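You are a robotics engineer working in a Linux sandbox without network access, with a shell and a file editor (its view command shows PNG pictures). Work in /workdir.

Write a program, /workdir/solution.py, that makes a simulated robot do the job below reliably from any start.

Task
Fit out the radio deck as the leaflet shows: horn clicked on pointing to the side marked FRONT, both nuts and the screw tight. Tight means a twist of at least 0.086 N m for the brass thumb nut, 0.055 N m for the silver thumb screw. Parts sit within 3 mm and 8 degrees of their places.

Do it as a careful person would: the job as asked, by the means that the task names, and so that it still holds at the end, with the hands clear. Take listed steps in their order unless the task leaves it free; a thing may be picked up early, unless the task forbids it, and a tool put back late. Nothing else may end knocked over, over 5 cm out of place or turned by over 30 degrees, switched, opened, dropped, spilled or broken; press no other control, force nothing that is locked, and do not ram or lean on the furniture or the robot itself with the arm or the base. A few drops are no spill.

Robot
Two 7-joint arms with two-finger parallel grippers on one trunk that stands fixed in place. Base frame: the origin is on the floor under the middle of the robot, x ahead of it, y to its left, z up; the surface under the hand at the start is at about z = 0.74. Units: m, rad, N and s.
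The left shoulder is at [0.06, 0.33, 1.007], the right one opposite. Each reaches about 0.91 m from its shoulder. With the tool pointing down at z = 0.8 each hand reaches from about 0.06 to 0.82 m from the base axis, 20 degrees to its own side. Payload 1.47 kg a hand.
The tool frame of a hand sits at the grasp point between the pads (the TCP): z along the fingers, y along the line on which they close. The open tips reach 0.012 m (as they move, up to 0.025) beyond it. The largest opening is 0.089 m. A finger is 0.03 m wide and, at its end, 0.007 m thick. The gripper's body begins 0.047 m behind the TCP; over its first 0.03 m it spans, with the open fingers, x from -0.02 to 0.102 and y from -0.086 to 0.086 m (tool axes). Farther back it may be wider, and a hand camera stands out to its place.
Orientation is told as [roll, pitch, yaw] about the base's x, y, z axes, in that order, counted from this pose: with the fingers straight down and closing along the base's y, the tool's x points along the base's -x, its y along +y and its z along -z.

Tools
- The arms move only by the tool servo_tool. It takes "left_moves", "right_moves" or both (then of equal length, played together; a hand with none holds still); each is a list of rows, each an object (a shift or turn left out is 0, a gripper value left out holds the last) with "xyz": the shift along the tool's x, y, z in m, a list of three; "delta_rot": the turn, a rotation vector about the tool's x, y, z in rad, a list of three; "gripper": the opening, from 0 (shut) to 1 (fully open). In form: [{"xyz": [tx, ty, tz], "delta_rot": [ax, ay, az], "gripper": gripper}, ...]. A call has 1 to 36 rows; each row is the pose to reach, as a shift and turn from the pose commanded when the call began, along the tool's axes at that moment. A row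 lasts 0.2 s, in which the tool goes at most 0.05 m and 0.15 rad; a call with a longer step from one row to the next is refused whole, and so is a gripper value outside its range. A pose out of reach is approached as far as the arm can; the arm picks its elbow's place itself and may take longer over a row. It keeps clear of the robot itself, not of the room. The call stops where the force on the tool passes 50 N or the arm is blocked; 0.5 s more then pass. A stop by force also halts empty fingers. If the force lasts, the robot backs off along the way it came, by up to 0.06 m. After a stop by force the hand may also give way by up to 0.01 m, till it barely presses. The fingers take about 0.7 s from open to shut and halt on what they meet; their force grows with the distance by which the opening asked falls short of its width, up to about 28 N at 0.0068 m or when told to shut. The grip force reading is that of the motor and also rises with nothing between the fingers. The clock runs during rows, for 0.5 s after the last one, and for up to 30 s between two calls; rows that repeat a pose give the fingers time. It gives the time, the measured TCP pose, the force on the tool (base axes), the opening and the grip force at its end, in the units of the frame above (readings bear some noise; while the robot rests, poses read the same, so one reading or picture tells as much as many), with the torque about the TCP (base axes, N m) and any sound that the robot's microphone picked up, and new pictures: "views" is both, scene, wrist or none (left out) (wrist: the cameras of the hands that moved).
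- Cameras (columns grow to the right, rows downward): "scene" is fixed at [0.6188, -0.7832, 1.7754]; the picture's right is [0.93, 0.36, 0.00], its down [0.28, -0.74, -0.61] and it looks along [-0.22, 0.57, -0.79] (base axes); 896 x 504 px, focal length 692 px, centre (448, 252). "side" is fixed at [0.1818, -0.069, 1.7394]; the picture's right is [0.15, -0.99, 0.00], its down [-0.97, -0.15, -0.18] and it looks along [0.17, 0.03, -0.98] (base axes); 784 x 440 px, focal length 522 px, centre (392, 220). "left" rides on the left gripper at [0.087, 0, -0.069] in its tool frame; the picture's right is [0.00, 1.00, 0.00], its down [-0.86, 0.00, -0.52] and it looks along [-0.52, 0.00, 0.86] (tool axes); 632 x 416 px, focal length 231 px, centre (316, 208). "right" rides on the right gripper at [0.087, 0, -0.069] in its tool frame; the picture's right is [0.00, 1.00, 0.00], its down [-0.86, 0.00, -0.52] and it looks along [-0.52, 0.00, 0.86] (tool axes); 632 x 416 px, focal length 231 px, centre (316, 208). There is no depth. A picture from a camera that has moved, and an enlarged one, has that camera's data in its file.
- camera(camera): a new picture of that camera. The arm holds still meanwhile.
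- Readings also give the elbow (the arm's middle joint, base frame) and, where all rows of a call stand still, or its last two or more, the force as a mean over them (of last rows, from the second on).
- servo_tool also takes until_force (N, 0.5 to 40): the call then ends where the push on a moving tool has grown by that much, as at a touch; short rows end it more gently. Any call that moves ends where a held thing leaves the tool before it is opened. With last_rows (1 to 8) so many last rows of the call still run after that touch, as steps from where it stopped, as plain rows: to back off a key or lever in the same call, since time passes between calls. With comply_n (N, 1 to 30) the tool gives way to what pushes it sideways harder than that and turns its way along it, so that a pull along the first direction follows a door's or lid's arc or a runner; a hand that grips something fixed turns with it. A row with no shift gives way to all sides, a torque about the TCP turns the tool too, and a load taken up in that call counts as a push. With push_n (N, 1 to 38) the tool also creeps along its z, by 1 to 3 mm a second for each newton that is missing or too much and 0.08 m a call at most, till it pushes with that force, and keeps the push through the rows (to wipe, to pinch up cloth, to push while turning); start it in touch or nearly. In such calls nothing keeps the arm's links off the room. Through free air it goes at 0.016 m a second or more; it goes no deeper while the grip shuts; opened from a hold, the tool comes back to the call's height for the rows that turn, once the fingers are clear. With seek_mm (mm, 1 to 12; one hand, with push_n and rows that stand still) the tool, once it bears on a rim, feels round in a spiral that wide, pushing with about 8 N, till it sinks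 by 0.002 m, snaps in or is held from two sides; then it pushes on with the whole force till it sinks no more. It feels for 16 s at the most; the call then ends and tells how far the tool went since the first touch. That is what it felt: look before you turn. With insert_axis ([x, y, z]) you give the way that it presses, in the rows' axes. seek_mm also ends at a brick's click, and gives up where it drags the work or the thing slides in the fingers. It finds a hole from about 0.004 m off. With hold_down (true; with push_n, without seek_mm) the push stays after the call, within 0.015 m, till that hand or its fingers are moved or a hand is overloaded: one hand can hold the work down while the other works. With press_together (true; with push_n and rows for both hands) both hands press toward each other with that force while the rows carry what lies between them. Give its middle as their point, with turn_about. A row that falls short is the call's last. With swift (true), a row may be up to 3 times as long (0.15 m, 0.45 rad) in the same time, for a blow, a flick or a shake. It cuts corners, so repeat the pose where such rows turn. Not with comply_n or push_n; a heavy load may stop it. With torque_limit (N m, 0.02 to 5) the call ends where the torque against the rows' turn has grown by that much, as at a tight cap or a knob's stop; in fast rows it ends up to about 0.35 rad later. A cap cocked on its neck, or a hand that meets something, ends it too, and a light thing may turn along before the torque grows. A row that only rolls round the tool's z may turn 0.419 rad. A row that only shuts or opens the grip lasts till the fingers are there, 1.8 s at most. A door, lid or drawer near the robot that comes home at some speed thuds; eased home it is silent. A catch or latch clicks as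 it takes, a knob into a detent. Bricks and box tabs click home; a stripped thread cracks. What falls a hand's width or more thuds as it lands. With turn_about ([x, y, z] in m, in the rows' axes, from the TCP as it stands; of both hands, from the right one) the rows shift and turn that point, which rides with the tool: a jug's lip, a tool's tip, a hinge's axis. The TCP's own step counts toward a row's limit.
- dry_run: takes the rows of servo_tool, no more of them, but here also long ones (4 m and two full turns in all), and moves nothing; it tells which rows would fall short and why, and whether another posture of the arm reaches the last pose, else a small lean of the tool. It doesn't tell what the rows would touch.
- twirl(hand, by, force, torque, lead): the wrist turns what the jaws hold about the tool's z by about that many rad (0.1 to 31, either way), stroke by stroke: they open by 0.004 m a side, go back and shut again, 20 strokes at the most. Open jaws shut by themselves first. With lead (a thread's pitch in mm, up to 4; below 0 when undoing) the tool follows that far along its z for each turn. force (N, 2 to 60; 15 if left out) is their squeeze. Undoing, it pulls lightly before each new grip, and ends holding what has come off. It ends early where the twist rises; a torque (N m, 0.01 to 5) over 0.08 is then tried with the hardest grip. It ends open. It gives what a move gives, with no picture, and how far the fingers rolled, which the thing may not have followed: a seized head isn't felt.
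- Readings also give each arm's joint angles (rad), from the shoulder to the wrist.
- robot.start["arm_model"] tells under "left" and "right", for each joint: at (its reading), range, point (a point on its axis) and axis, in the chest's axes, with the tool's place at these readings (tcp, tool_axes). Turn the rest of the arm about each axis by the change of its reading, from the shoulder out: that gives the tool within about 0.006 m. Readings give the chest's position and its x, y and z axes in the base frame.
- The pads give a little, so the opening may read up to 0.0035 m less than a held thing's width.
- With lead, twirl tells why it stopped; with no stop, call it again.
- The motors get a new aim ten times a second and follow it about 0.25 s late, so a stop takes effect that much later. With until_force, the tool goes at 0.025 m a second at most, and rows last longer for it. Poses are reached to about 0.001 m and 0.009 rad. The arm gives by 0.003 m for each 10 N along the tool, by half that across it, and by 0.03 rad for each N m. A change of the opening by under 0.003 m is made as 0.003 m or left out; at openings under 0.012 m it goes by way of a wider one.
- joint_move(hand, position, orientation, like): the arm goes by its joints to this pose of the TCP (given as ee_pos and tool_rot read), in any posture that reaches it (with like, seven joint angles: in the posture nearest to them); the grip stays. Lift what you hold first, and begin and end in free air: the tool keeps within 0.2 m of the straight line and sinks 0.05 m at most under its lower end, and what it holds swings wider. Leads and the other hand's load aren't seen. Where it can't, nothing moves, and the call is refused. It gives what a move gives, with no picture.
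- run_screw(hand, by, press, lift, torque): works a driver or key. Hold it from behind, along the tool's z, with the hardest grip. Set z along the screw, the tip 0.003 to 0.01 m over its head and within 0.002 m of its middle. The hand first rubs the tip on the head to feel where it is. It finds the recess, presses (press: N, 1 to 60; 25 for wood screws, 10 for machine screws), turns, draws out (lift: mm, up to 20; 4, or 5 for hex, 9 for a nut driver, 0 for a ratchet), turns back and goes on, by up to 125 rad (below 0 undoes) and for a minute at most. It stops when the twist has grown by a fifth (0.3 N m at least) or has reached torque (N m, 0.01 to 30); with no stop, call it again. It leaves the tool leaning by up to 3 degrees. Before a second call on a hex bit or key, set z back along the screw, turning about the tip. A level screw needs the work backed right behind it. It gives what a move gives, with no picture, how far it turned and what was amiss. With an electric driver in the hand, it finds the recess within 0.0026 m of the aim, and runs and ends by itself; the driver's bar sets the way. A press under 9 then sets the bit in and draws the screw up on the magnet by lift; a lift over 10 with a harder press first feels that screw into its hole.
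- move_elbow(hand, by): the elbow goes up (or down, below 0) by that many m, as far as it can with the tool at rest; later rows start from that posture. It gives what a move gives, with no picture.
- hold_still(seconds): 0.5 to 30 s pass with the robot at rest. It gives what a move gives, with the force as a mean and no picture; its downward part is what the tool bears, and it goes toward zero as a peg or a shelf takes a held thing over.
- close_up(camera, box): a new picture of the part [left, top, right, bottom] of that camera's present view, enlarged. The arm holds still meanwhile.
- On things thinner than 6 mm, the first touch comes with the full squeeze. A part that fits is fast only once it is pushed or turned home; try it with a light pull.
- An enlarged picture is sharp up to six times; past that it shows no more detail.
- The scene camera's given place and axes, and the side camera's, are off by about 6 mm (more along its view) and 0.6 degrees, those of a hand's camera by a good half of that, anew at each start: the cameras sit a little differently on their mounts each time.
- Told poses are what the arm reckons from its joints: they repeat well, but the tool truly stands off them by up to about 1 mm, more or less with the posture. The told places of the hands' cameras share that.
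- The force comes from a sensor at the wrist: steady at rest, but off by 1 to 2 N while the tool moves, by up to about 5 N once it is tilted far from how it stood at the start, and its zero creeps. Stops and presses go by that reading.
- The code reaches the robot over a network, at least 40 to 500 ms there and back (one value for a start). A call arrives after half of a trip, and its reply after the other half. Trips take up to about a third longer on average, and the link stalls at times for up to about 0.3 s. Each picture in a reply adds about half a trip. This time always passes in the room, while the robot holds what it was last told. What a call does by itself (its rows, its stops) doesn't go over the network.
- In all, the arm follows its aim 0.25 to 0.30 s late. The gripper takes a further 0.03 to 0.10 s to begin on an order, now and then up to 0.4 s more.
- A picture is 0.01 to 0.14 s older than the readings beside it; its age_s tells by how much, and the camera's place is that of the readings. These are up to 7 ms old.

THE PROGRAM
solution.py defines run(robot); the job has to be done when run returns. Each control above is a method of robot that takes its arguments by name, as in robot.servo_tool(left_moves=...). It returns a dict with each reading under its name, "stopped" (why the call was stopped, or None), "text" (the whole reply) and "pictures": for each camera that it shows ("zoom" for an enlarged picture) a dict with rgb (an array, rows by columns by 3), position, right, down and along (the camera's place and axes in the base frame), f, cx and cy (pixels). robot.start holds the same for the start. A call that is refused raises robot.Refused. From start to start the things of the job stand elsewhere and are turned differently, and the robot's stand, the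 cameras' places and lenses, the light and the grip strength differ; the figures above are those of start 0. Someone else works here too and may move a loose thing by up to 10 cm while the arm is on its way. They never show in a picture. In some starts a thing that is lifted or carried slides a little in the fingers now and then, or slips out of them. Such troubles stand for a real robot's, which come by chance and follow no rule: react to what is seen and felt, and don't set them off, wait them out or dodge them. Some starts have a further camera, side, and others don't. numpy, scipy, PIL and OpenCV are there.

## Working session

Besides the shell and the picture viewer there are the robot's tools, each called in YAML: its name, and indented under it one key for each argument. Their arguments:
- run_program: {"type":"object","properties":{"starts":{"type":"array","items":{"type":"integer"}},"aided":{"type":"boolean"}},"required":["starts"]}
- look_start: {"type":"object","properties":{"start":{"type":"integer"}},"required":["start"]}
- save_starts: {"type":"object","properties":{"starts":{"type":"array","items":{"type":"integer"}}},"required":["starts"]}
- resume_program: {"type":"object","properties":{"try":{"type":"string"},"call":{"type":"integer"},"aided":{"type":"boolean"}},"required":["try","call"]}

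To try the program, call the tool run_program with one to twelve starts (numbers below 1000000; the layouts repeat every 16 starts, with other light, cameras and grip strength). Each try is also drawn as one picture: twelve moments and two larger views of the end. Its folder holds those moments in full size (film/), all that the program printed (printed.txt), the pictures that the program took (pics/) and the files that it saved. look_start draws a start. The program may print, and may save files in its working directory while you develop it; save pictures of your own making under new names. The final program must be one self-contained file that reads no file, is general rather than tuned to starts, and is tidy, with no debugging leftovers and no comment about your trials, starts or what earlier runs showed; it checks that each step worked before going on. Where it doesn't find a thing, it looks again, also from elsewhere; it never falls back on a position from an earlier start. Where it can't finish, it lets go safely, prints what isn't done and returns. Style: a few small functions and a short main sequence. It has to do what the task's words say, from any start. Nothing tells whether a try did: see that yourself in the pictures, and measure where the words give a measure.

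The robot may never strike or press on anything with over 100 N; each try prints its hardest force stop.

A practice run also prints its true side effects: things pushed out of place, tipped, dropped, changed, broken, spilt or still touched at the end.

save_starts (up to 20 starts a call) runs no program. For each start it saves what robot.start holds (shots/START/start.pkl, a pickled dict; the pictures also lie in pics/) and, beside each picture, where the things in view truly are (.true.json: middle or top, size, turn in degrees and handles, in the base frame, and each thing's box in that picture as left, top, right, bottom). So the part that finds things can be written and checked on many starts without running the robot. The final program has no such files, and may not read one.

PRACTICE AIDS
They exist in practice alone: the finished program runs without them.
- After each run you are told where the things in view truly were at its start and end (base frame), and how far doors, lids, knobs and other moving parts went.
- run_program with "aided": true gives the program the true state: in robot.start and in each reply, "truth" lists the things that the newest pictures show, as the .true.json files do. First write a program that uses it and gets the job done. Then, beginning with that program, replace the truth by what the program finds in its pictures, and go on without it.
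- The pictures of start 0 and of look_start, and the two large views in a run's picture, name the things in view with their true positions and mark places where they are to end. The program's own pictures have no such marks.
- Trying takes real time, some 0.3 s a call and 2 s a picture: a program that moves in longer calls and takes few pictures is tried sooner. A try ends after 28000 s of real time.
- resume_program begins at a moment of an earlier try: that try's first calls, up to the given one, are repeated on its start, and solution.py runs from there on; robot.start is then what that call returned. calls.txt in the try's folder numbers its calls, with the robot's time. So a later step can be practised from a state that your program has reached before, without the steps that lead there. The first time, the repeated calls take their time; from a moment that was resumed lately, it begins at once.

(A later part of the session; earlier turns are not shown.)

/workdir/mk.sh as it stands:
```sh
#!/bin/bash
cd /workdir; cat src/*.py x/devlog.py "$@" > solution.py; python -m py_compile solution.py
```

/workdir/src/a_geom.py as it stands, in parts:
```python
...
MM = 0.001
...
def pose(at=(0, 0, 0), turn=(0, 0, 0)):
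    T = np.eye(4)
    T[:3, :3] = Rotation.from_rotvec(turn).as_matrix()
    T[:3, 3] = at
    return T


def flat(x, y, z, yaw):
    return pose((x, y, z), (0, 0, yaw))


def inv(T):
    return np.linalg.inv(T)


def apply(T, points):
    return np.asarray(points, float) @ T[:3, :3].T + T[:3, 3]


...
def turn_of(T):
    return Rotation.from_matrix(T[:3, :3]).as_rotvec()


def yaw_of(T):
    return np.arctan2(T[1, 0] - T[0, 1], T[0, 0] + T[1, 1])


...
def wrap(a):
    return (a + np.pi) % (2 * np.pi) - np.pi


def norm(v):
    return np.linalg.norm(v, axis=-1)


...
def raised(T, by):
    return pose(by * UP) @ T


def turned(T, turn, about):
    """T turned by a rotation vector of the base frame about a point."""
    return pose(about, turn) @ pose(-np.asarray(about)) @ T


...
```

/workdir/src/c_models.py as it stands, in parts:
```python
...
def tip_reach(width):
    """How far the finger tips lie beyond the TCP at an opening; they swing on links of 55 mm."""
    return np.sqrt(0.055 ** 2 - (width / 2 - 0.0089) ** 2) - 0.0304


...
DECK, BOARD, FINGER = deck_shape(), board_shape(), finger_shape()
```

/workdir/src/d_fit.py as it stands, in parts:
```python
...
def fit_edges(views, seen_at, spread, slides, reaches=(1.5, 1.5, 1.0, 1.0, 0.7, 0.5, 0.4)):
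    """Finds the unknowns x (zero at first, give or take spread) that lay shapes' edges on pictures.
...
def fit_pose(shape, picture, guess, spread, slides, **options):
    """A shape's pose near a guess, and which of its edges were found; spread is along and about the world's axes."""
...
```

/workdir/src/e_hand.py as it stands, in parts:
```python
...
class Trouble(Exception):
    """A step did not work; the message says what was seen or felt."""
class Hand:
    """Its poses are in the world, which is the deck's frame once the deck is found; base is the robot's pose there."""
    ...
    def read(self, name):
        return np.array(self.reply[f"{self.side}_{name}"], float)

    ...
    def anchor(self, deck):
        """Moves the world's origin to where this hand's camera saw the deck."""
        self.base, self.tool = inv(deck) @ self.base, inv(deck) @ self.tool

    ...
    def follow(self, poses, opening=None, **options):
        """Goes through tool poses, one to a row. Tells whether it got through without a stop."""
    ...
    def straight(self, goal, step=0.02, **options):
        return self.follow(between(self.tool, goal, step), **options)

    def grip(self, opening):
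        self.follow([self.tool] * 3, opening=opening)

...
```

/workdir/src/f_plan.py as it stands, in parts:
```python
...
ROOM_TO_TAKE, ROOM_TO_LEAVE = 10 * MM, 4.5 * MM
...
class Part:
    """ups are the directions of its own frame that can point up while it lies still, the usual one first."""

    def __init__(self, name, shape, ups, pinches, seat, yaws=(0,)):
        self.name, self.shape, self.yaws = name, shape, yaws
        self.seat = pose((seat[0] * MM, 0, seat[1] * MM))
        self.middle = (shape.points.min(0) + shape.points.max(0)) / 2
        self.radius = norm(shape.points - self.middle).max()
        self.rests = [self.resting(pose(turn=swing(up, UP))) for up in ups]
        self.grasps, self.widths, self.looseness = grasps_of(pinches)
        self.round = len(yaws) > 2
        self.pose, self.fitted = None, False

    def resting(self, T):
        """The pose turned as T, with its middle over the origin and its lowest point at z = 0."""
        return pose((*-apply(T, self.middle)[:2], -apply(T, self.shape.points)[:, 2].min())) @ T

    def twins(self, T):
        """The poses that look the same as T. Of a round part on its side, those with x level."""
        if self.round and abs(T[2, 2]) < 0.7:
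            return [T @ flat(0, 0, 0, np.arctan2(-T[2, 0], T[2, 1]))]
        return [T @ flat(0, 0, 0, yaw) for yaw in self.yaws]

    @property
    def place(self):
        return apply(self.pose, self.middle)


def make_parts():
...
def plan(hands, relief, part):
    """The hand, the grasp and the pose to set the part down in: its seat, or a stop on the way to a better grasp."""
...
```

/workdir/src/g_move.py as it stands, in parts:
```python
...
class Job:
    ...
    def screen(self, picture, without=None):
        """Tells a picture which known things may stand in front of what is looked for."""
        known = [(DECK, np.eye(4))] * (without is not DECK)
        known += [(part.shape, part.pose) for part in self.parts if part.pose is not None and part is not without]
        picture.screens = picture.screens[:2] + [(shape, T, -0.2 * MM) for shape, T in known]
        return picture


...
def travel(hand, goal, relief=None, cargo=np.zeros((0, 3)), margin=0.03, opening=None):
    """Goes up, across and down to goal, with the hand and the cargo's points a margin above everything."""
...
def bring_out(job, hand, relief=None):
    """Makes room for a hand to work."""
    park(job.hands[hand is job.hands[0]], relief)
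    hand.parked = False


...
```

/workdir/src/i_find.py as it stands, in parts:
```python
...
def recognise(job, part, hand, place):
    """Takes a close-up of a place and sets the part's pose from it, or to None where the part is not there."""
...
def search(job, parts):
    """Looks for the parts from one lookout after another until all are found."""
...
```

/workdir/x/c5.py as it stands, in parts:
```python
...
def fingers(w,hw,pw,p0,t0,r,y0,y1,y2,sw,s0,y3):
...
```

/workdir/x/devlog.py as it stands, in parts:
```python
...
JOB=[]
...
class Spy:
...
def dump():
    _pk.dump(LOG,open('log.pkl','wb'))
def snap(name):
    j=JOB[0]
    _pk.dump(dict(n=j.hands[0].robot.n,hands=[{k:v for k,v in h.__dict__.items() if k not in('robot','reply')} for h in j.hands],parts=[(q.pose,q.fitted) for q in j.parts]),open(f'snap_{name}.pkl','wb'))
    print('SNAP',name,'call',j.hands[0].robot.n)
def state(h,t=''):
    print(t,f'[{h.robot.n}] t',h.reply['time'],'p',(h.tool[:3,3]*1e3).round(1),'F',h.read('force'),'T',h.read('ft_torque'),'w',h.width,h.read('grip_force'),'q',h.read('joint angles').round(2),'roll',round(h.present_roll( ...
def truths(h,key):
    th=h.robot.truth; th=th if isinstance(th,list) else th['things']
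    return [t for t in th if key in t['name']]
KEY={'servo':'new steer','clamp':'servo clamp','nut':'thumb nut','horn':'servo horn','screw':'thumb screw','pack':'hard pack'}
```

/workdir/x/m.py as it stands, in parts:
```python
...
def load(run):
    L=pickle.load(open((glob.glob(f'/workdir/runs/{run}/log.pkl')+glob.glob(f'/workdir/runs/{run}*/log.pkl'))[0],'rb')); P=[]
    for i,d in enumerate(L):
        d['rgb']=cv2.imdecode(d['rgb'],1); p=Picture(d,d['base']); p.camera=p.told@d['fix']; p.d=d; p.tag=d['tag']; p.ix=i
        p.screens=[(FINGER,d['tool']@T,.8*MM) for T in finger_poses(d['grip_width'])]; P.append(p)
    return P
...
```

```bash
cd /workdir && cat src/h_see.py src/i_find.py
```

```text
# ---------------------------------------------------------------- finding the deck

def board_in(picture, level):
    """The pose of the green board in a picture, up to a half turn; None unless it is all there."""
    red, green, blue = cv2.GaussianBlur(picture.smooth, (0, 0), 1).transpose(2, 0, 1)
    mask = ((green > 1.12 * red + 3) & (green > blue + 2)).astype(np.uint8)
    mask = cv2.morphologyEx(mask, cv2.MORPH_OPEN, np.ones((3, 3)))
    for outline in cv2.findContours(cv2.dilate(mask, np.ones((9, 9))), cv2.RETR_EXTERNAL, cv2.CHAIN_APPROX_NONE)[0]:
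        within = cv2.drawContours(np.zeros_like(mask), [outline], 0, 1, -1) & mask
        points = picture.at_height(np.argwhere(within)[:, ::-1].astype(float), level)
        centre, size, turn = cv2.minAreaRect(points[:, :2].astype(np.float32))
        if abs(max(size) - 0.595) < 0.035 and abs(min(size) - 0.215) < 0.025:
            return flat(*centre, level, np.radians(turn + 90 * (size[0] < size[1])))
    return None


def find_deck(job):
    """Looks down from high above until the board is in view, and anchors both hands to the deck on it."""
    hand = job.hands[0]
    bring_out(job, hand)
    for x, y in ((0.5, 0.02), (0.62, 0.1), (0.42, -0.08), (0.5, 0.25), (0.55, -0.15)):
        travel(hand, overlook(hand, np.array([x, y, 0.75]), 0.44, X, 0.45), opening=FULL_OPENING)
        fit_fingers(hand)
        board = board_in(hand.picture(), 0.74 - TABLE)
        if board is not None:
            picture = hand.picture(board[:3, 3], 0.12)
            deck, found = max((fit_pose(DECK, picture, board @ flat(0, 0, 0, yaw), (0.01, 0.01, 0.002, 0.002, 0.002, 0.03),
                                        (15, 6)) for yaw in (0, np.pi)), key=lambda fit: fit[1].mean())
            if found.mean() > 0.5:
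                for each in job.hands:
                    each.anchor(flat(*deck[:3, 3], yaw_of(deck)))
                return
    raise Trouble("the deck is nowhere to be seen")


def fit_fingers(hand):
    """Finds how the camera truly sits from where it sees the fingers. Returns the picture."""
    picture = hand.picture(hand.tool[:3, 3], 0.04)
    picture.screens, fingers = [], finger_poses(hand.width)
    x, found = fit_edges([(FINGER, picture)] * 2,
                         lambda x: [inv(hand.mount @ hand.fix @ pose(x[:3], x[3:])) @ T for T in fingers],
                         [0.004] * 3 + [0.006] * 3, (9, 4, 2))
    if found.mean() > 0.6:
        hand.fix = hand.fix @ pose(x[:3], x[3:])
    return picture


def calibrate(job, hand):
    """Sees the servo's well from four sides, and fits the camera's seat and the deck's pose together."""
    relief, well = job.relief(), np.array([-0.048, 0, 0.04])
    bring_out(job, hand, relief)
    out = (well - hand.shoulder) * (1, 1, 0)
    at = well + 0.07 * UP - unit(out) * max(0, norm(out) - 0.66)
    pictures, close = [], []
    for roll in (-2.2, -0.75, 0.75, 2.2):
        travel(hand, hand.rolled(at, -UP, roll * hand.sign), relief, opening=0.06)
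        if abs(roll) < 1:
            close.append(fit_fingers(hand))
        pictures.append(hand.picture(well, 0.05))
    views = [(DECK, picture) for picture in pictures] + [(FINGER, picture) for picture in close for _ in range(2)]
    fingers = finger_poses(hand.width) * len(close)

    def seen_at(x):
        fix, deck, slack = hand.fix @ pose(x[:3], x[3:6]), pose(x[6:9], x[9:12]), pose(x[12:15], x[15:])
        return [inv(p.told @ fix) @ deck for p in pictures] + [inv(hand.mount @ fix) @ slack @ T for T in fingers]
    spread = [0.002] * 3 + [0.006] * 3 + [0.006, 0.006, 0.003, 0.002, 0.002, 0.02] + [0.0006] * 3 + [0.002] * 3
    x, found = fit_edges(views, seen_at, spread, (8, 4, 2))
    if found.mean() < 0.6:
        raise Trouble(f"the {hand.side} camera does not make out the deck")
    slack = pose(x[12:15], x[15:])
    hand.fix, hand.mount, hand.tool = hand.fix @ pose(x[:3], x[3:6]), inv(slack) @ hand.mount, hand.tool @ slack
    hand.anchor(pose(x[6:9], x[9:12]))


# ---------------------------------------------------------------- finding the parts

LOOKOUTS = [(0, (-0.165, -0.04), 0.36, Y), (1, (0.165, -0.04), 0.36, Y), (0, (-0.04, -0.07), 0.3, Y + X),
            (1, (0.04, -0.07), 0.3, Y - X), (0, (-0.24, -0.1), 0.27, Y - X), (1, (0.25, -0.1), 0.27, Y + X)]
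GOOD_SHARE = 0.55


def stands_out(image, size):
    """What is left of an image when all patches wider than size are taken away."""
    return cv2.morphologyEx(image.astype(np.float32), cv2.MORPH_TOPHAT, np.ones((int(size), int(size))))


def paint(part, rgb):
    """How much each cell (1 mm) of a plan of the table has of the look that sets this part apart."""
    r, g, b = np.moveaxis(rgb + 8.0, -1, 0)
    most, least = np.max([r, g, b], 0), np.min([r, g, b], 0)
    light, yellow = most / np.median(most), (np.minimum(r, g) - b) / (g + b)
    if part.name == "servo":
        return stands_out(np.clip(0.7 - light, 0, 0.3), 58) * 3
    if part.name == "clamp":
        return np.clip((b - g) / (b + g), 0, 0.2) * 5
    if part.name == "horn":
        return np.clip((r - g) / (r + g) - 0.25, 0, 0.2) * 5
    if part.name == "screw":
        return stands_out(np.clip(2 * least / most - 1, 0, 0.7) * np.minimum(1, light), 21)
    if part.name == "pack":
        return np.clip((g - b - 0.6 * abs(r - g)) / (g + b) - 0.25, 0, 0.15) * 7 * (light > 0.6)
    bore = np.minimum(stands_out(-np.log(light), 7), cv2.blur(np.clip(yellow, 0, 0.2), (9, 9)) * 5)
    return stands_out(yellow, 19) + 2 * np.maximum(0, bore - 0.15)


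def sightings(job, part, picture, count=4):
    """The places where a picture shows a patch of the part's look and size, the likeliest first."""
    points = np.moveaxis(np.mgrid[-0.4:0.48:MM, -0.3:0.135:MM], 0, -1)
    points = np.dstack([points, np.full(points.shape[:2], part.middle[2])])
    uv = picture.project(points)
    score = cv2.GaussianBlur(paint(part, sample(picture.smooth, uv)), (0, 0), 0.45 * part.radius / MM)
    peaks = (score == ndimage.maximum_filter(score, int(1.5 * part.radius / MM))) & (score > 0.05)
    peaks &= picture.inside(uv) & (points[..., 0] > -0.35)
    places, score = points[peaks], score[peaks]
    score = score * np.where(job.screen(picture, part).screened(places), 0.2, 1)
    return places[np.argsort(-score)[:count]]


def settled(part, T, picture, relief):
    """A fitted pose put right by the knowledge that the part lies on something."""
    T = part.twins(T)[0]
    up = max((sign * rest[2, :3] for rest in part.rests for sign in (1, -1)), key=lambda up: up @ T[2, :3])
    if angle(up, T[2, :3]) < 0.06:
        T = turned(T, swing(T[:3, :3] @ up, UP), apply(T, part.middle))
    gap, ray = relief.gap(relief.low, T, part.shape.points), apply(T, part.middle) - picture.camera[:3, 3]
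    return pose(-gap * ray / ray[2]) @ T if abs(gap) < 4 * MM else T


def slid(part, picture, T, reach):
    """A pose shifted across the view, by up to reach, onto the picture's edges, and how well it lies on them."""
    _, uv, normals = visible_edges(part.shape, picture, inv(picture.camera) @ T)
    if len(uv) < 30:
        return 0, T
    middle = apply(T, part.middle)
    shift, score = best_slide(picture, uv, normals, reach * picture.f / norm(middle - picture.camera[:3, 3]))
    return score, pose(picture.at_height(picture.project(middle) + shift, middle[2]) - middle) @ T


def tipped(part, picture, T):
    """Tips, turns and lifts a guess step by step while it lies better on the picture's edges."""
    reach = 0.001 + 0.1 * part.radius
    score, T = slid(part, picture, T, reach)
    for _ in range(6):
        middle = apply(T, part.middle)
        ray = unit(middle - picture.camera[:3, 3])
        steps = [turned(T, sign * turn, middle) for sign in (1, -1) for turn in (0.13 * X, 0.13 * Y, 0.05 * UP)]
        steps += [pose(sign * 0.006 * ray) @ T for sign in (1, -1) if not part.round]
        better, step = max((slid(part, picture, step, reach) for step in steps), key=lambda pair: pair[0])
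        if better < 1.01 * score:
            break
        score, T = better, step
    return T


def guesses(part, picture, relief, place, reach):
    """The part laid down near a place in every way, each slid onto the picture's edges; the best few."""
    around = relief.exact[relief.cells(place + 0.009 * np.array([0 * X, X, -X, Y, -Y]))]
    tried = []
    for level in {round(around[0], 3), round(around.min(), 3)}:
        for rest in part.rests:
            middle = picture.at_height(picture.project(place), level + apply(rest, part.middle)[2])
            for yaw in np.radians([0] if part.round and abs(rest[2, 2]) > 0.7 else np.arange(0, 360, 8)):
                score, T = slid(part, picture, flat(*middle[:2], level, yaw) @ rest, reach)
                tried.append((score * (1.2 if rest is part.rests[0] else 1), T))
    best = []
    for _, T in sorted(tried, key=lambda pair: -pair[0]):
        if len(best) < 6 and all(norm(turn_of(inv(T) @ other)) > 0.3 or abs(T - other)[2, 3] > 5 * MM for other in best):
            best.append(T)
    return [tipped(part, picture, T) for T in best]


def evidence(found):
    return found.sum() - 0.7 * (~found).sum()


def recognise(job, part, hand, place):
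    """Takes a close-up of a place and sets the part's pose from it, or to None where the part is not there."""
    relief, expected = job.relief(without=part), [] if part.pose is None else [part.pose]
    reach = 0.004 + 0.4 * part.radius
    picture = job.screen(hand.picture(place, part.radius + reach), part)
    part.pose, best = None, 0
    for k, guess in enumerate(expected + guesses(part, picture, relief, place, reach)):
        T, found = fit_pose(part.shape, picture, guess, (0.005, 0.005, 0.004, 0.1, 0.1, 0.15), (3,))
        worth = evidence(found) * (1.05 if k < len(expected) else 1)
        if found.mean() > GOOD_SHARE and worth > best:
            part.pose, best = settled(part, T, picture, relief), worth


def search(job, parts):
    """Looks for the parts from one lookout after another until all are found."""
    for side, spot, height, ahead in LOOKOUTS:
        if any(part.pose is None for part in parts):
            hand, spot, relief = job.hands[side], np.array([*spot, 0]), job.relief()
            bring_out(job, hand, relief)
            travel(hand, overlook(hand, spot, height, ahead), relief, margin=0.05, opening=FULL_OPENING)
            picture = hand.picture(spot, 0.52 * height)
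            for part in sorted(parts, key=lambda part: -part.radius):
                for place in sightings(job, part, picture) if part.pose is None else []:
                    recognise(job, part, hand, place)
                    if part.pose is not None:
                        break
```

```bash
cd /workdir && cat x/devlog.py x/e4.py x/off.py x/m.py x/t3.py x/t1.py; python x/tab.py; ls runs/008_start0 runs/008_start0/pics | head -80; ls shots/0 shots/0/pics
```

```text
import pickle as _pk, sys as _sys, time as _time
np.set_printoptions(precision=4,suppress=True,linewidth=200)
LOG=[]
_pi=Picture.__init__
def _pinit(self,data,frame=np.eye(4)): _pi(self,data,frame); self.data=data
Picture.__init__=_pinit
_hp=Hand.picture
def _hpic(self,point=None,radius=None,tag=None):
    p=_hp(self,point,radius)
    d=dict(p.data); d['rgb']=cv2.imencode('.png',p.rgb)[1]
    d.update(tag=tag or _sys._getframe(1).f_code.co_name,hand=self.side,grip_width=self.width,joints=self.read('joint angles'),fix=self.fix.copy(),mount=self.mount.copy(),base=self.base.copy(),tool=self.tool.copy(),truth=getattr(self.robot,'truth',None),call=self.robot.n,fits=[],
             parts=[(q.name,q.pose,q.fitted) for q in JOB[0].parts] if JOB else None)
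    p.ix=len(LOG); LOG.append(d); return p
Hand.picture=_hpic
JOB=[]
_ji=Job.__init__
def _jinit(self,robot):
    _ji(self,robot if isinstance(robot,Spy) else Spy(robot)); JOB.append(self)
Job.__init__=_jinit
def shape_name(shape):
    for q in JOB[0].parts:
        if q.shape is shape: return q.name
    return 'deck' if shape is DECK else 'finger' if shape is FINGER else '?'
_fe=fit_edges
def fit_edges(views,seen_at,spread,slides,**kw):
    x,share=_fe(views,seen_at,spread,slides,**kw)
    for (shape,p),T in zip(views,seen_at(x)):
        if hasattr(p,'ix'): LOG[p.ix]['fits'].append((shape_name(shape),T,share.mean()))
    return x,share
class Spy:
    def __init__(s,r): s._r=r; s.start=r.start; s.Refused=r.Refused; s.truth=r.start.get('truth'); s.n=0; s.t=0
    def __getattr__(s,k):
        f=getattr(s._r,k)
        def g(**kw):
            r=f(**kw); s.n+=1; s.t=r.get('time',s.t)
            if 'truth' in r: s.truth=r['truth']
            if r.get('stopped') or r.get('sound'): print(f'   [{s.n} t{s.t}] {k} stopped={r.get("stopped")} sound={r.get("sound")}')
            return r
        return g
def dump():
    _pk.dump(LOG,open('log.pkl','wb'))
def snap(name):
    j=JOB[0]
    _pk.dump(dict(n=j.hands[0].robot.n,hands=[{k:v for k,v in h.__dict__.items() if k not in('robot','reply')} for h in j.hands],parts=[(q.pose,q.fitted) for q in j.parts]),open(f'snap_{name}.pkl','wb'))
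    print('SNAP',name,'call',j.hands[0].robot.n)
def state(h,t=''):
    print(t,f'[{h.robot.n}] t',h.reply['time'],'p',(h.tool[:3,3]*1e3).round(1),'F',h.read('force'),'T',h.read('ft_torque'),'w',h.width,h.read('grip_force'),'q',h.read('joint angles').round(2),'roll',round(h.present_roll(),2),h.reply['stopped'] or '')
def truths(h,key):
    th=h.robot.truth; th=th if isinstance(th,list) else th['things']
    return [t for t in th if key in t['name']]
KEY={'servo':'new steer','clamp':'servo clamp','nut':'thumb nut','horn':'servo horn','screw':'thumb screw','pack':'hard pack'}
def run(robot):
    job=Job(robot)
    try:
        find_deck(job)
        for h in job.hands[::-1]:
            calibrate(job,h); state(h,'cal')
        snap('cal')
        for side,spot,height,ahead in LOOKOUTS[:2]:
            h=job.hands[side]; spot=np.array([*spot,0]); rel=job.relief(); bring_out(job,h,rel)
            travel(h,overlook(h,spot,height,ahead),rel,margin=.05,opening=FULL_OPENING); state(h,'survey')
            p=h.picture(spot,.52*height,tag='survey'); th=[t for k in KEY.values() for t in truths(h,k)]
            for t in th:
                c=apply(h.base,t['centre']); q=[q for q in job.parts if KEY[q.name.split()[-1]] in t['name']][0]
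                if c[0]*h.sign<0.03: h.picture(c,1.4*q.radius+.004,tag='z_'+q.name.split()[-1])
    finally: dump()
import pickle,sys,glob,time,os
sys.path.insert(0,'/workdir'); sys.path.insert(0,'/workdir/x')
for f in sorted(glob.glob('/workdir/src/*.py')): exec(compile(open(f).read(),f,'exec'))
from mont import mont
from PIL import Image
np.set_printoptions(precision=4,suppress=True,linewidth=200)
def draw(shape,p,T,sc=2,col=(255,0,255),im=None):
    if im is None: im=cv2.resize(p.rgb,None,fx=sc,fy=sc,interpolation=cv2.INTER_CUBIC)
    _,uv,_=visible_edges(shape,p,inv(p.camera)@T)
    for u,v in uv: cv2.circle(im,(int(((u+.5)*sc-.5)*16),int(((v+.5)*sc-.5)*16)),12,col,-1,cv2.LINE_AA,4)
    return im
class Fake:
    def __init__(s,n): s.start=pickle.load(open(f'/workdir/shots/{n}/start.pkl','rb'))
KEY={'servo':'new steer','clamp':'servo clamp','nut':'thumb nut','horn':'servo horn','screw':'thumb screw','pack':'hard pack'}
def truth_pose(part,x,W):
    """rough pose in the deck frame from a truth entry (tilt direction unknown)"""
    R=flat(0,0,0,np.radians(x['yaw']))
    if x['tilt']>60: R=R@pose(turn=(np.pi/2,0,0))
    T=pose(x['centre'])@R@pose(-part.middle)
    return W@T
"""m.py runs(comma) selection(tags or indices, comma) cols width [nofit]"""
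exec(open('/workdir/x/off.py').read())
SH={p.name:p.shape for p in make_parts()}; SH['deck']=DECK; SH['finger']=FINGER
def load(run):
    L=pickle.load(open((glob.glob(f'/workdir/runs/{run}/log.pkl')+glob.glob(f'/workdir/runs/{run}*/log.pkl'))[0],'rb')); P=[]
    for i,d in enumerate(L):
        d['rgb']=cv2.imdecode(d['rgb'],1); p=Picture(d,d['base']); p.camera=p.told@d['fix']; p.d=d; p.tag=d['tag']; p.ix=i
        p.screens=[(FINGER,d['tool']@T,.8*MM) for T in finger_poses(d['grip_width'])]; P.append(p)
    return P
if __name__=='__main__' and sys.argv[0].endswith('m.py'):
    ims=[];lab=[]
    for run in sys.argv[1].split(','):
        P=load(run); sel=sys.argv[2].split(',')
        if sel==['list']: print(' '.join(f"{p.ix}:{p.tag}" for p in P)); sys.exit()
        for a in list(sel):
            if '-' in a: lo,hi=a.split('-'); sel+=[str(k) for k in range(int(lo),int(hi)+1)]
        for p in P:
            if p.tag in sel or str(p.ix) in sel:
                im=cv2.resize(p.rgb,None,fx=2,fy=2,interpolation=cv2.INTER_CUBIC); best={}
                for n,T,s in p.d['fits']:
                    if n not in best or s>=best[n][1]-.02: best[n]=(T,s)
                if len(sys.argv)<=5:
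                    for n,(T,s) in best.items():
                        if n in SH and n!='finger': draw(SH[n],p,p.camera@T,im=im,col=(255,0,255) if n!='deck' else (0,255,255))
                ims.append(Image.fromarray(im)); lab.append(f"{run} {p.ix} {p.tag} c{p.d['call']} "+' '.join(f'{n}:{s:.2f}' for n,(T,s) in best.items()))
    mont(ims,'/workdir/v/a.png',int(sys.argv[3]),int(sys.argv[4]),labels=lab)
exec(open('x/m.py').read().split("if __name__")[0])
class FH:
    def __init__(s,p): s.p=p
    def picture(s,*a): return s.p
def tr(p,key):
    th=p.d['truth']; th=th if isinstance(th,list) else th['things']
    return [t for t in th if key in t['name']]
ims=[];lab=[]
for run in sys.argv[1].split(','):
    P=load(run); job=Job.__new__(Job); job.parts=make_parts(); S=None; out=[]
    for p in sorted([p for p in P if p.tag.startswith('z_')],key=lambda p:(p.d['hand'],p.f)):
        S=[s for s in P if s.tag=='survey' and s.d['hand']==p.d['hand']][0]
        k=p.tag[2:]; cand=[q for q in job.parts if k in q.name]; part=([q for q in cand if q.pose is None]+cand)[0]
        t=min(tr(S,KEY[k]),key=lambda t:norm(p.project(apply(p.d['base'],t['centre']))-p.size/2)); c=apply(p.d['base'],t['centre'])
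        part.pose=None
        pl=sightings(job,part,S); d=norm(S.project(pl)-S.project(c))*.87 if len(pl) else np.array([99])
        rank=int(d.argmin()); place=pl[rank] if d.min()<35 else c
        t0=time.time(); log=[]; fp=fit_pose
        def fit_pose(*a,**kw):
            r=fp(*a,**kw); log.append((int(evidence(r[1])),round(r[1].mean(),2))); return r
        recognise(job,part,FH(p),place); fit_pose=fp
        if part.pose is None: out.append(f"{k} rank{rank} d{d.min():.0f} NONE {log}"); im=cv2.resize(p.rgb,None,fx=2,fy=2)
        else:
            T=inv(p.d['base'])@part.pose
            out.append(f"{k} rank{rank} d{d.min():.0f} err{((part.place-c)*1e3).round(1)} yaw{np.degrees(wrap(yaw_of(T)-np.radians(t['yaw']))):.0f} tilt{np.degrees(angle(T[:3,2],UP)):.0f}/{t['tilt']} {sorted(log)[::-1][:4]} {time.time()-t0:.1f}s")
            im=draw(part.shape,p,part.pose)
        ims.append(Image.fromarray(im)); lab.append(run+' '+k)
    print(run); print('\n'.join('   '+o.replace('np.float64','') for o in out))
mont(ims,'v/a.png',8,240,labels=lab)
exec(open('x/off.py').read())
from tab import things,DX
for s in range(16):
    r=Fake(s); H=[Hand(r,k) for k in('left','right')]; D=flat(*DX[s],.75,-np.pi/2)
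    for h in H: h.anchor(D)
    t=time.time(); parts=make_parts(); th=list(things(s).values())
    for p in parts:
        x=[x for x in th if KEY[p.name.split()[-1]] in x['name']][0]; th.remove(x); p.pose=truth_pose(p,x,inv(D))
        if x['tilt']<60 and x['tilt']>3: p.pose=raised(p.pose,.004 if p.name!='horn' else .002)
    out=[]
    for p in parts:
        rel=Relief([q for q in parts if q is not p]); o=p.name[:5]+':'
        for k in range(4):
            try: h,g,goal,seat=plan(H,rel,p)
            except Trouble as e: o+='FAIL'; break
            a,b=p.pose@p.grasps[g],goal@p.grasps[g]
            sp=PAD_SPOTS[g%len(PAD_SPOTS)]*1e3
            o+=f"{h.side[0]}{np.degrees(angle(a[:3,2],-UP)):.0f}/{np.degrees(angle(b[:3,2],-UP)):.0f}({sp[0]:.0f},{sp[1]:.0f}){'u' if b[2,0]>.1 else 'd' if b[2,0]<-.1 else ''}"
            p.pose=goal
            if seat: break
            o+=f">{(p.place[:2]*1e3).round()}>"
        if 'nut' in p.name: p.pose=raised(p.pose,-.0063)
        out.append(o)
    print(s,' '.join(out),'%.1fs'%(time.time()-t))
0 (0.46, -0.05) steer(-135,-97,26|-177,15) pack(90,-124,22|82,0) horn(51,135,14|-90,0) nut(-45,270,14|-90,0) nut(-46,199,14|91,0) screw(-62,-198,16|48,90)
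1 (0.51, -0.1) steer(-141,239,22|7,0) pack(32,-297,22|30,0) horn(28,138,14|135,0) nut(-74,322,4|-149,0) nut(-45,215,14|-90,0) screw(-50,-140,21|-90,0)
2 (0.61, -0.05) steer(98,54,32|113,0) pack(-134,-21,19|23,8) horn(51,135,14|-90,0) nut(-45,270,14|-90,0) nut(-45,215,14|-90,0) screw(-29,-184,16|-23,90)
3 (0.41, -0.05) steer(96,11,32|-99,0) pack(-139,-121,19|-179,8) horn(51,135,14|-90,0) nut(-43,245,14|96,0) nut(-45,215,14|-90,0) screw(-58,-122,16|151,90)
4 (0.71, 0.05) steer(87,-121,32|39,0) pack(-24,-267,22|0,0) horn(51,135,14|-90,0) nut(-45,270,14|-90,0) nut(-37,160,14|0,0) screw(-38,-171,16|114,90)
5 (0.46, -0.05) steer(49,298,32|154,0) pack(-91,-224,22|-52,0) horn(38,139,15|133,19) nut(-161,293,4|130,0) nut(-45,215,14|-90,0) screw(-50,-140,21|-90,0)
6 (0.41, -0.05) steer(-104,-151,32|-167,0) pack(-144,5,18|-112,8) horn(32,134,14|66,0) nut(-152,289,4|131,0) nut(-45,215,14|-90,0) screw(-61,-209,16|-91,90)
7 (0.41, -0.1) steer(-159,-26,22|131,0) pack(-17,-295,22|150,0) horn(51,135,14|-90,0) nut(-45,270,14|-90,0) nut(-45,215,14|-90,0) screw(-65,-145,16|-169,90)
8 (0.41, -0.05) steer(-92,91,32|149,0) pack(-140,-154,18|-122,8) horn(51,135,14|-90,0) nut(-39,297,14|-56,0) nut(-45,215,14|-90,0) screw(-61,-47,16|-66,90)
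9 (0.71, 0.05) steer(-106,10,32|170,0) pack(30,-251,22|136,0) horn(51,135,14|-90,0) nut(-45,270,14|-90,0) nut(-64,194,14|170,0) screw(-50,-140,21|-90,0)
10 (0.51, -0.05) steer(-155,258,22|-77,0) pack(65,-303,22|158,14) horn(31,139,14|-18,6) nut(-34,253,14|-147,0) nut(-47,173,14|114,0) screw(-33,-125,16|-17,90)
11 (0.46, -0.1) steer(-124,-157,28|-155,19) pack(-35,-290,22|-6,0) horn(48,152,14|-81,5) nut(-47,279,14|14,0) nut(-27,218,14|-18,0) screw(-40,-165,16|-126,90)
12 (0.41, -0.05) steer(70,287,32|-178,0) pack(-89,-238,22|171,0) horn(19,132,14|162,5) nut(-143,291,4|-77,0) nut(-45,215,14|-90,0) screw(-24,-174,16|46,90)
13 (0.46, -0.1) steer(-158,178,22|98,0) pack(-28,-247,22|-88,0) horn(51,135,14|-90,0) nut(-58,270,14|1,0) nut(-53,156,14|-166,0) screw(-71,-76,16|140,90)
14 (0.41, -0.05) steer(-161,232,22|-173,0) pack(-114,-56,22|83,20) horn(35,134,14|154,0) nut(-33,277,14|-63,0) nut(-34,150,14|164,0) screw(-50,-161,16|121,90)
15 (0.51, -0.05) steer(-161,-134,22|-126,0) pack(53,-226,22|-69,0) horn(20,138,14|-124,5) nut(-51,285,14|-100,0) nut(-45,215,14|-90,0) screw(-63,-80,16|-10,90)
runs/008_start0:
calls.txt
film
film.png
log.pkl
pics
printed.txt
snap_cal.pkl
solution.py

runs/008_start0/pics:
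000_left.json
000_left.png
000_right.json
000_right.png
000_scene.json
000_scene.png
000_side.json
000_side.png
014_zoom.json
014_zoom.png
015_left.json
015_left.png
017_zoom.json
017_zoom.png
030_zoom.json
030_zoom.png
035_zoom.json
035_zoom.png
036_zoom.json
036_zoom.png
041_zoom.json
041_zoom.png
042_zoom.json
042_zoom.png
047_zoom.json
047_zoom.png
061_zoom.json
061_zoom.png
066_zoom.json
066_zoom.png
067_zoom.json
067_zoom.png
072_zoom.json
072_zoom.png
073_zoom.json
073_zoom.png
078_zoom.json
078_zoom.png
084_zoom.json
084_zoom.png
085_zoom.json
085_zoom.png
086_zoom.json
086_zoom.png
087_zoom.json
087_zoom.png
088_zoom.json
088_zoom.png
098_zoom.json
098_zoom.png
099_zoom.json
099_zoom.png
100_zoom.json
100_zoom.png
101_zoom.json
101_zoom.png
shots/0:
pics
start.pkl

shots/0/pics:
000_left.json
000_left.png
000_left.true.json
000_right.json
000_right.png
000_right.true.json
000_scene.json
000_scene.png
000_scene.true.json
000_side.json
000_side.png
000_side.true.json
```

View /workdir/start0/pics/000_scene.png

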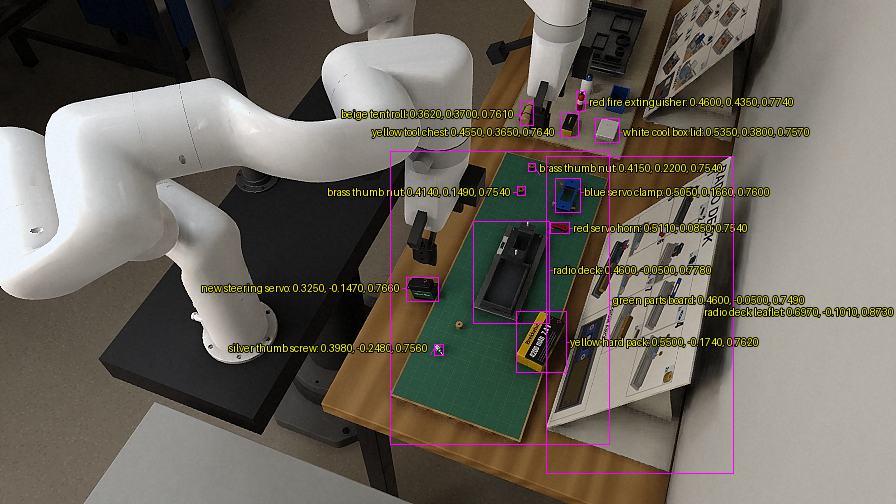

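```bash
cd /workdir && python - <<'E'
import re
s=open('src/d_fit.py').read()
a=s.index('def fit_pose')
s=s[:a]+'''def fit_pose(shape, picture, guess, spread, slides, axes=np.eye(3), **options):
    """A shape's pose near a guess, and which of its edges were found; spread is along and about the axes."""
    middle = apply(guess, shape.points.mean(0))

    def moved(x):
        return pose(axes @ x[:3]) @ turned(guess, axes @ x[3:], middle)
    x, found = fit_edges([(shape, picture)], lambda x: [inv(picture.camera) @ moved(x)], spread, slides, **options)
    return moved(x), found
'''
open('src/d_fit.py','w').write(s)
s=open('src/f_plan.py').read()
s=s.replace('''    @property
    def place(self):''','''    def like(self, T, other):
        """The pose that looks the same as T and is turned the least from the other."""
        if self.round:
            return T @ flat(0, 0, 0, yaw_of(inv(T) @ other))
        return min(self.twins(T), key=lambda twin: norm(turn_of(inv(twin) @ other)))

    def offset(self, T, other):
        """How far apart, and how far turned from each other, two poses of the part are."""
        return norm(apply(T, self.middle) - apply(other, self.middle)), norm(turn_of(inv(self.like(T, other)) @ other))

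    @property
    def place(self):''')
open('src/f_plan.py','w').write(s)
E
cat > src/j_carry.py <<'E'


# ---------------------------------------------------------------- taking, carrying and lining up

def backed(T, by):
    return T @ pose((0, 0, -by))


def above(part, tool):
    """The tool pose drawn back from a grasp until the finger tips are well clear of the part."""
    return backed(tool, tip_reach(0.02) - apply(inv(tool) @ part.pose, part.shape.points)[:, 2].min() + 0.016)


def approach(job, part):
    """Brings a hand over the part, looking again until it lies where the plan has it."""
    for _ in range(6):
        if part.pose is None:
            search(job, [part])
        if part.pose is None:
            raise Trouble("it is nowhere to be seen")
        hand, grasp, goal, seated = plan(job.hands, job.relief(without=part), part)
        planned, relief = part.pose, job.relief()
        bring_out(job, hand, relief)
        travel(hand, above(part, planned @ part.grasps[grasp]), relief, opening=part.widths[grasp] + ROOM_TO_TAKE)
        recognise(job, part, hand, part.place)
        if part.pose is not None and np.less(part.offset(part.pose, planned), (0.004, 0.1)).all():
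            part.pose = part.like(part.pose, planned)
            return hand, grasp, goal, seated
    raise Trouble("it does not stay where it was seen")


def take(job, hand, part, grasp):
    """Goes down round the part, shuts the fingers and lifts it."""
    tool = part.pose @ part.grasps[grasp]
    start = above(part, tool)
    hand.follow([start] * 2)
    if not hand.straight(tool, 0.004, until_force=6):
        hand.straight(start)
        raise Trouble("the fingers met something on the way down")
    hand.grip(0)
    if not -0.004 < hand.width - part.widths[grasp] < 0.003:
        hand.grip(part.widths[grasp] + ROOM_TO_TAKE)
        hand.straight(start)
        raise Trouble(f"the fingers shut to {hand.width / MM:.1f} mm")
    part.held = inv(part.grasps[grasp])
    hand.straight(raised(hand.tool, 0.025), 0.006)


def see_held(job, hand, part, loose=False):
    """Finds how the part sits in the fingers."""
    picture = hand.picture(apply(hand.tool @ part.held, part.middle), part.radius + 0.005)
    guess = hand.tool @ part.held
    T, found = fit_pose(part.shape, picture, guess, (0.002, 0.0004, 0.001, 0.01, 0.08, 0.02), (4, 2), hand.tool[:3, :3])
    if found.mean() < 0.5:
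        raise Trouble("it is not in the fingers as it should be")
    part.pose = part.like(T, guess)
    part.held = inv(hand.tool) @ part.pose


def see_deck(job, hand, point):
    """Anchors the hand afresh to the deck round a point."""
    picture = job.screen(hand.picture(point, 0.05), DECK)
    deck, found = fit_pose(DECK, picture, np.eye(4), (0.002, 0.002, 0.0005, 0.001, 0.001, 0.005), (2,))
    if found.mean() > 0.55:
        hand.anchor(deck)


def carry(job, hand, part, goal):
    travel(hand, goal @ inv(part.held), job.relief(without=part), apply(part.held, part.shape.points[::5]), 0.012)


def line_up(job, hand, part, goal):
    """Brings the held part to a pose over the deck, by eye."""
    for _ in range(5):
        see_held(job, hand, part)
        see_deck(job, hand, goal[:3, 3])
        now = hand.tool @ part.held
        off = apply(goal, part.shape.points) - apply(part.like(now, goal), part.shape.points)
        if norm(off[:, :2]).max() < 0.35 * MM and abs(off[:, 2]).max() < 1.5 * MM:
            return
        hand.straight(part.like(goal, now) @ inv(part.held), 0.005)
E
cat >> x/devlog.py <<'E'
def restore(robot,path):
    s=_pk.load(open('/workdir/runs/'+path,'rb')); job=Job.__new__(Job); spy=Spy(robot); spy.n=s['n']; job.hands=[]; job.parts=make_parts(); JOB.append(job)
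    for d in s['hands']:
        h=Hand.__new__(Hand); h.__dict__.update(d); h.robot=spy; h.reply=robot.start; job.hands.append(h)
    for q,v in zip(job.parts,s['parts']):
        q.pose,q.fitted=v[:2]
        if len(v)>2: q.__dict__.update(v[2])
    return job
def show(T): return f"{(T[:3,3]*1e3).round(2)} r{np.degrees(turn_of(T)).round(1)}"
def tell(h,part,t=''):
    th=truths(h,KEY[part.name.split()[-1]]); o=f'{t} [{h.robot.n}] {part.name} est '+(show(part.pose) if part.pose is not None else 'None')
    if th and part.pose is not None:
        x=min(th,key=lambda x:norm(apply(h.base,x['centre'])-part.place)); o+=f" | true-est {((apply(h.base,x['centre'])-part.place)*1e3).round(1)} yaw {wrap(np.radians(x['yaw'])+yaw_of(h.base))*57.3:.0f} tilt {x['tilt']}"
    print(o)
E
sed -i "s/parts=\[(q.pose,q.fitted) for q in j.parts\]/parts=[(q.pose,q.fitted,dict(held=getattr(q,'held',None))) for q in j.parts]/" x/devlog.py
grep -n "SNAP" runs/008*/printed.txt; python - <<'E'
import json
print(json.dumps(json.load(open('/workdir/shots/0/pics/000_scene.true.json')))[:1200])
E
tail -5 runs/008_start0/calls.txt | cut -c1-300
```

```text
runs/008_start0/printed.txt:3:SNAP cal call 63
runs/008_start1/printed.txt:3:SNAP cal call 61
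runs/008_start10/printed.txt:3:SNAP cal call 63
runs/008_start14/printed.txt:3:SNAP cal call 63
runs/008_start2/printed.txt:3:SNAP cal call 64
runs/008_start5/printed.txt:3:SNAP cal call 62
runs/008_start7/printed.txt:3:SNAP cal call 61
runs/008_start9/printed.txt:3:SNAP cal call 64
{"time_s": 0.0, "things": [{"name": "new steering servo", "centre": [0.325, -0.147, 0.766], "size": [0.055, 0.02, 0.044], "yaw": -177.0, "tilt": 15, "foot_top_z": [0.738, 0.795], "box": [406, 277, 438, 301]}, {"name": "blue servo clamp", "centre": [0.505, 0.166, 0.76], "size": [0.084, 0.03, 0.005], "yaw": -90.0, "tilt": 0, "foot_top_z": [0.758, 0.763], "box": [555, 178, 580, 212]}, {"name": "yellow hard pack", "centre": [0.55, -0.174, 0.762], "size": [0.096, 0.047, 0.025], "yaw": 82.0, "tilt": 0, "foot_top_z": [0.75, 0.775], "box": [516, 311, 566, 372]}, {"name": "brass thumb nut", "centre": [0.415, 0.22, 0.754], "size": [0.015, 0.015, 0.009], "yaw": -90.0, "tilt": 0, "foot_top_z": [0.75, 0.759], "box": [528, 163, 535, 171]}, {"name": "brass thumb nut", "centre": [0.414, 0.149, 0.754], "size": [0.015, 0.015, 0.009], "yaw": 91.0, "tilt": 0, "foot_top_z": [0.75, 0.759], "box": [517, 186, 525, 195]}, {"name": "red servo horn", "centre": [0.511, 0.085, 0.754], "size": [0.014, 0.036, 0.008], "yaw": -90.0, "tilt": 0, "foot_top_z": [0.75, 0.758], "box": [550, 222, 569, 233]}, {"name": "silver thumb screw", "centre": [0.398, -0.248, 0.756], "size": [0.012, 0.012, 0.019], "yaw": 48.0, "tilt
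79 127.1 s servo_tool
80 127.2 s close_up
81 127.3 s close_up
82 127.5 s close_up
83 127.6 s close_up
```

```bash
cd /workdir && cat > x/e5.py <<'E'
ENTRY={'servo':45.5,'clamp':57.2,'nut':57.2,'horn':60.8,'screw':64.3,'pack':30}
def fetch(job,part):
    for _ in range(4):
        hand,grasp,goal,seated=approach(job,part); tell(hand,part,'hover'); state(hand)
        take(job,hand,part,grasp); state(hand,'took'); h0=part.held
        see_held(job,hand,part); print('held shift',show(inv(h0)@part.held),'in tool',show(part.held))
        if seated: return hand,goal
        carry(job,hand,part,raised(goal,.01)); see_held(job,hand,part)
        hand.straight(raised(goal,-.001)@inv(part.held),.003,until_force=3); state(hand,'relay')
        part.pose=hand.tool@part.held
        hand.grip(hand.width+.008); hand.straight(above(part,hand.tool))
def over(job,hand,part,goal):
    e=ENTRY[part.name.split()[-1]]*MM-goal[2,3]
    carry(job,hand,part,raised(goal,e+.008)); line_up(job,hand,part,raised(goal,e+.008)); line_up(job,hand,part,raised(goal,e+.001)); part.pose=hand.tool@part.held; tell(hand,part,'lined')
def run(robot):
    job=restore(robot,'008_start0/snap_cal.pkl')
    try:
        search(job,job.parts)
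        for p in job.parts: tell(job.hands[0],p,'found')
        snap('found')
        for part in job.parts[:2]:
            hand,goal=fetch(job,part); over(job,hand,part,goal); snap('over_'+part.name)
            state(hand,'before')
            hand.straight(raised(part.like(goal,part.pose),-.001)@inv(part.held),.003,until_force=4); state(hand,'down'); print(hand.reply['text'])
            part.pose=hand.tool@part.held; tell(hand,part,'down')
            hand.grip(hand.width+.006); hand.straight(above(part,hand.tool)); state(hand,'up')
            recognise(job,part,hand,part.place); tell(hand,part,'after')
            snap('done_'+part.name)
    finally: dump()
E
./mk.sh x/e5.py
```

```text
(no output)
```

resume_program:
  try: "008_start0"
  call: 63
  aided: true

```text
start 0: the program crashed; ended at 247 s after 61 calls; force stops 0; side effects: none; picture: runs/009_start0/film.png
truly, at the start (base frame, m): new steering servo middle [0.325, -0.147, 0.766], turned -177.0 degrees; blue servo clamp middle [0.505, 0.166, 0.76], turned -90.0 degrees; yellow hard pack middle [0.55, -0.174, 0.762], turned 82.0 degrees; brass thumb nut middle [0.415, 0.22, 0.754], turned -90.0 degrees; brass thumb nut middle [0.414, 0.149, 0.754], turned 91.0 degrees; red servo horn middle [0.511, 0.085, 0.754], turned -90.0 degrees; silver thumb screw middle [0.398, -0.248, 0.756], turned 48.0 degrees; radio deck middle [0.46, -0.05, 0.778], turned -90.0 degrees; green parts board middle [0.46, -0.05, 0.749], turned -90.0 degrees; yellow tool chest middle [0.455, 0.365, 0.764], turned -90.0 degrees; radio deck leaflet middle [0.697, -0.101, 0.873], turned -90.0 degrees; beige tent roll middle [0.362, 0.37, 0.761], turned -90.0 degrees; white cool box lid middle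 [0.535, 0.38, 0.757], turned -90.0 degrees; red fire extinguisher middle [0.46, 0.435, 0.774], turned -90.0 degrees; green jerry can middle [0.375, 0.448, 0.774], turned -90.0 degrees
truly, at the end (base frame, m): new steering servo middle [0.325, -0.147, 0.766], turned -177.0 degrees; blue servo clamp middle [0.505, 0.166, 0.76], turned -90.0 degrees; yellow hard pack middle [0.55, -0.174, 0.762], turned 82.0 degrees; brass thumb nut middle [0.415, 0.22, 0.754], turned -90.0 degrees; brass thumb nut middle [0.414, 0.149, 0.754], turned 91.0 degrees; red servo horn middle [0.511, 0.085, 0.754], turned -90.0 degrees; silver thumb screw middle [0.398, -0.248, 0.756], turned 48.0 degrees; radio deck middle [0.46, -0.05, 0.778], turned -90.0 degrees; green parts board middle [0.46, -0.05, 0.749], turned -90.0 degrees; red jerry can middle [0.375, 0.5, 0.774], turned -90.0 degrees; green jerry can middle [0.375, 0.448, 0.774], turned -90.0 degrees; radio deck leaflet middle [0.697, -0.101, 0.873], turned -90.0 degrees; white gas bottle middle [0.46, 0.498, 0.772], turned -90.0 degrees; red fire extinguisher middle [0.46, 0.435, 0.774], turned -90.0 degrees; beige tent roll middle [0.362, 0.37, 0.761], turned -90.0 degrees; yellow tool chest middle [0.455, 0.365, 0.764], turned -90.0 degrees
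found [90] servo est [-26.19 -10.32  24.09] r[-69.3 -69.3  69.3] | true-est [ 144.6 -126.3   -9.1] yaw -87 tilt 15
found [90] clamp est [-216.41   45.85    7.79] r[  -0.     0.  -179.6] | true-est [ 0.1 -1.5 -1.2] yaw -0 tilt 0
found [90] first nut est [-270.78  -44.31   -0.06] r[ 0.  0. -0.] | true-est [ 0.2 -1.2 -1.1] yaw -0 tilt 0
found [90] second nut est [-200.17  -45.56    0.41] r[-0.7  3.8  0. ] | true-est [ 0.3 -1.2 -1.6] yaw -179 tilt 0
found [90] horn est [-134.7    62.89    0.63] r[ 0.7 -4.4  0.5] | true-est [-0.4 -1.9 -1.4] yaw -0 tilt 0
found [90] screw est [-210.46   37.15    4.25] r[   0.3 -115.3 -137.9] | true-est [ 407.9 -110.7   -1.2] yaw 138 tilt 90
found [90] pack est [123.92  90.66  -0.36] r[  0.   -0.  172.5] | true-est [-0.  -2.4 -1.5] yaw 172 tilt 0
SNAP found call 90
Traceback (most recent call last):
  File "solution.py", line 1209, in run
    hand,goal=fetch(job,part); over(job,hand,part,goal); snap('over_'+part.name)
              ~~~~~^^^^^^^^^^
  File "solution.py", line 1191, in fetch
    hand,grasp,goal,seated=approach(job,part); tell(hand,part,'hover'); state(hand)
                           ~~~~~~~~^^^^^^^^^^
  File "solution.py", line 1061, in approach
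    hand, grasp, goal, seated = plan(job.hands, job.relief(without=part), part)
                                ~~~~^^^^^^^^^^^^^^^^^^^^^^^^^^^^^^^^^^^^^^^^^^^
  File "solution.py", line 769, in plan
    raise Trouble("no hand has a clear way to take it")
<run_path>.Trouble: no hand has a clear way to take it
```

```bash
cd /workdir && python x/m.py 008_start0,008_start1,008_start2,008_start5,008_start7,008_start9,008_start10,008_start14 z_servo,z_pack,z_screw 6 320 nofit
```

```text
(no output)
```

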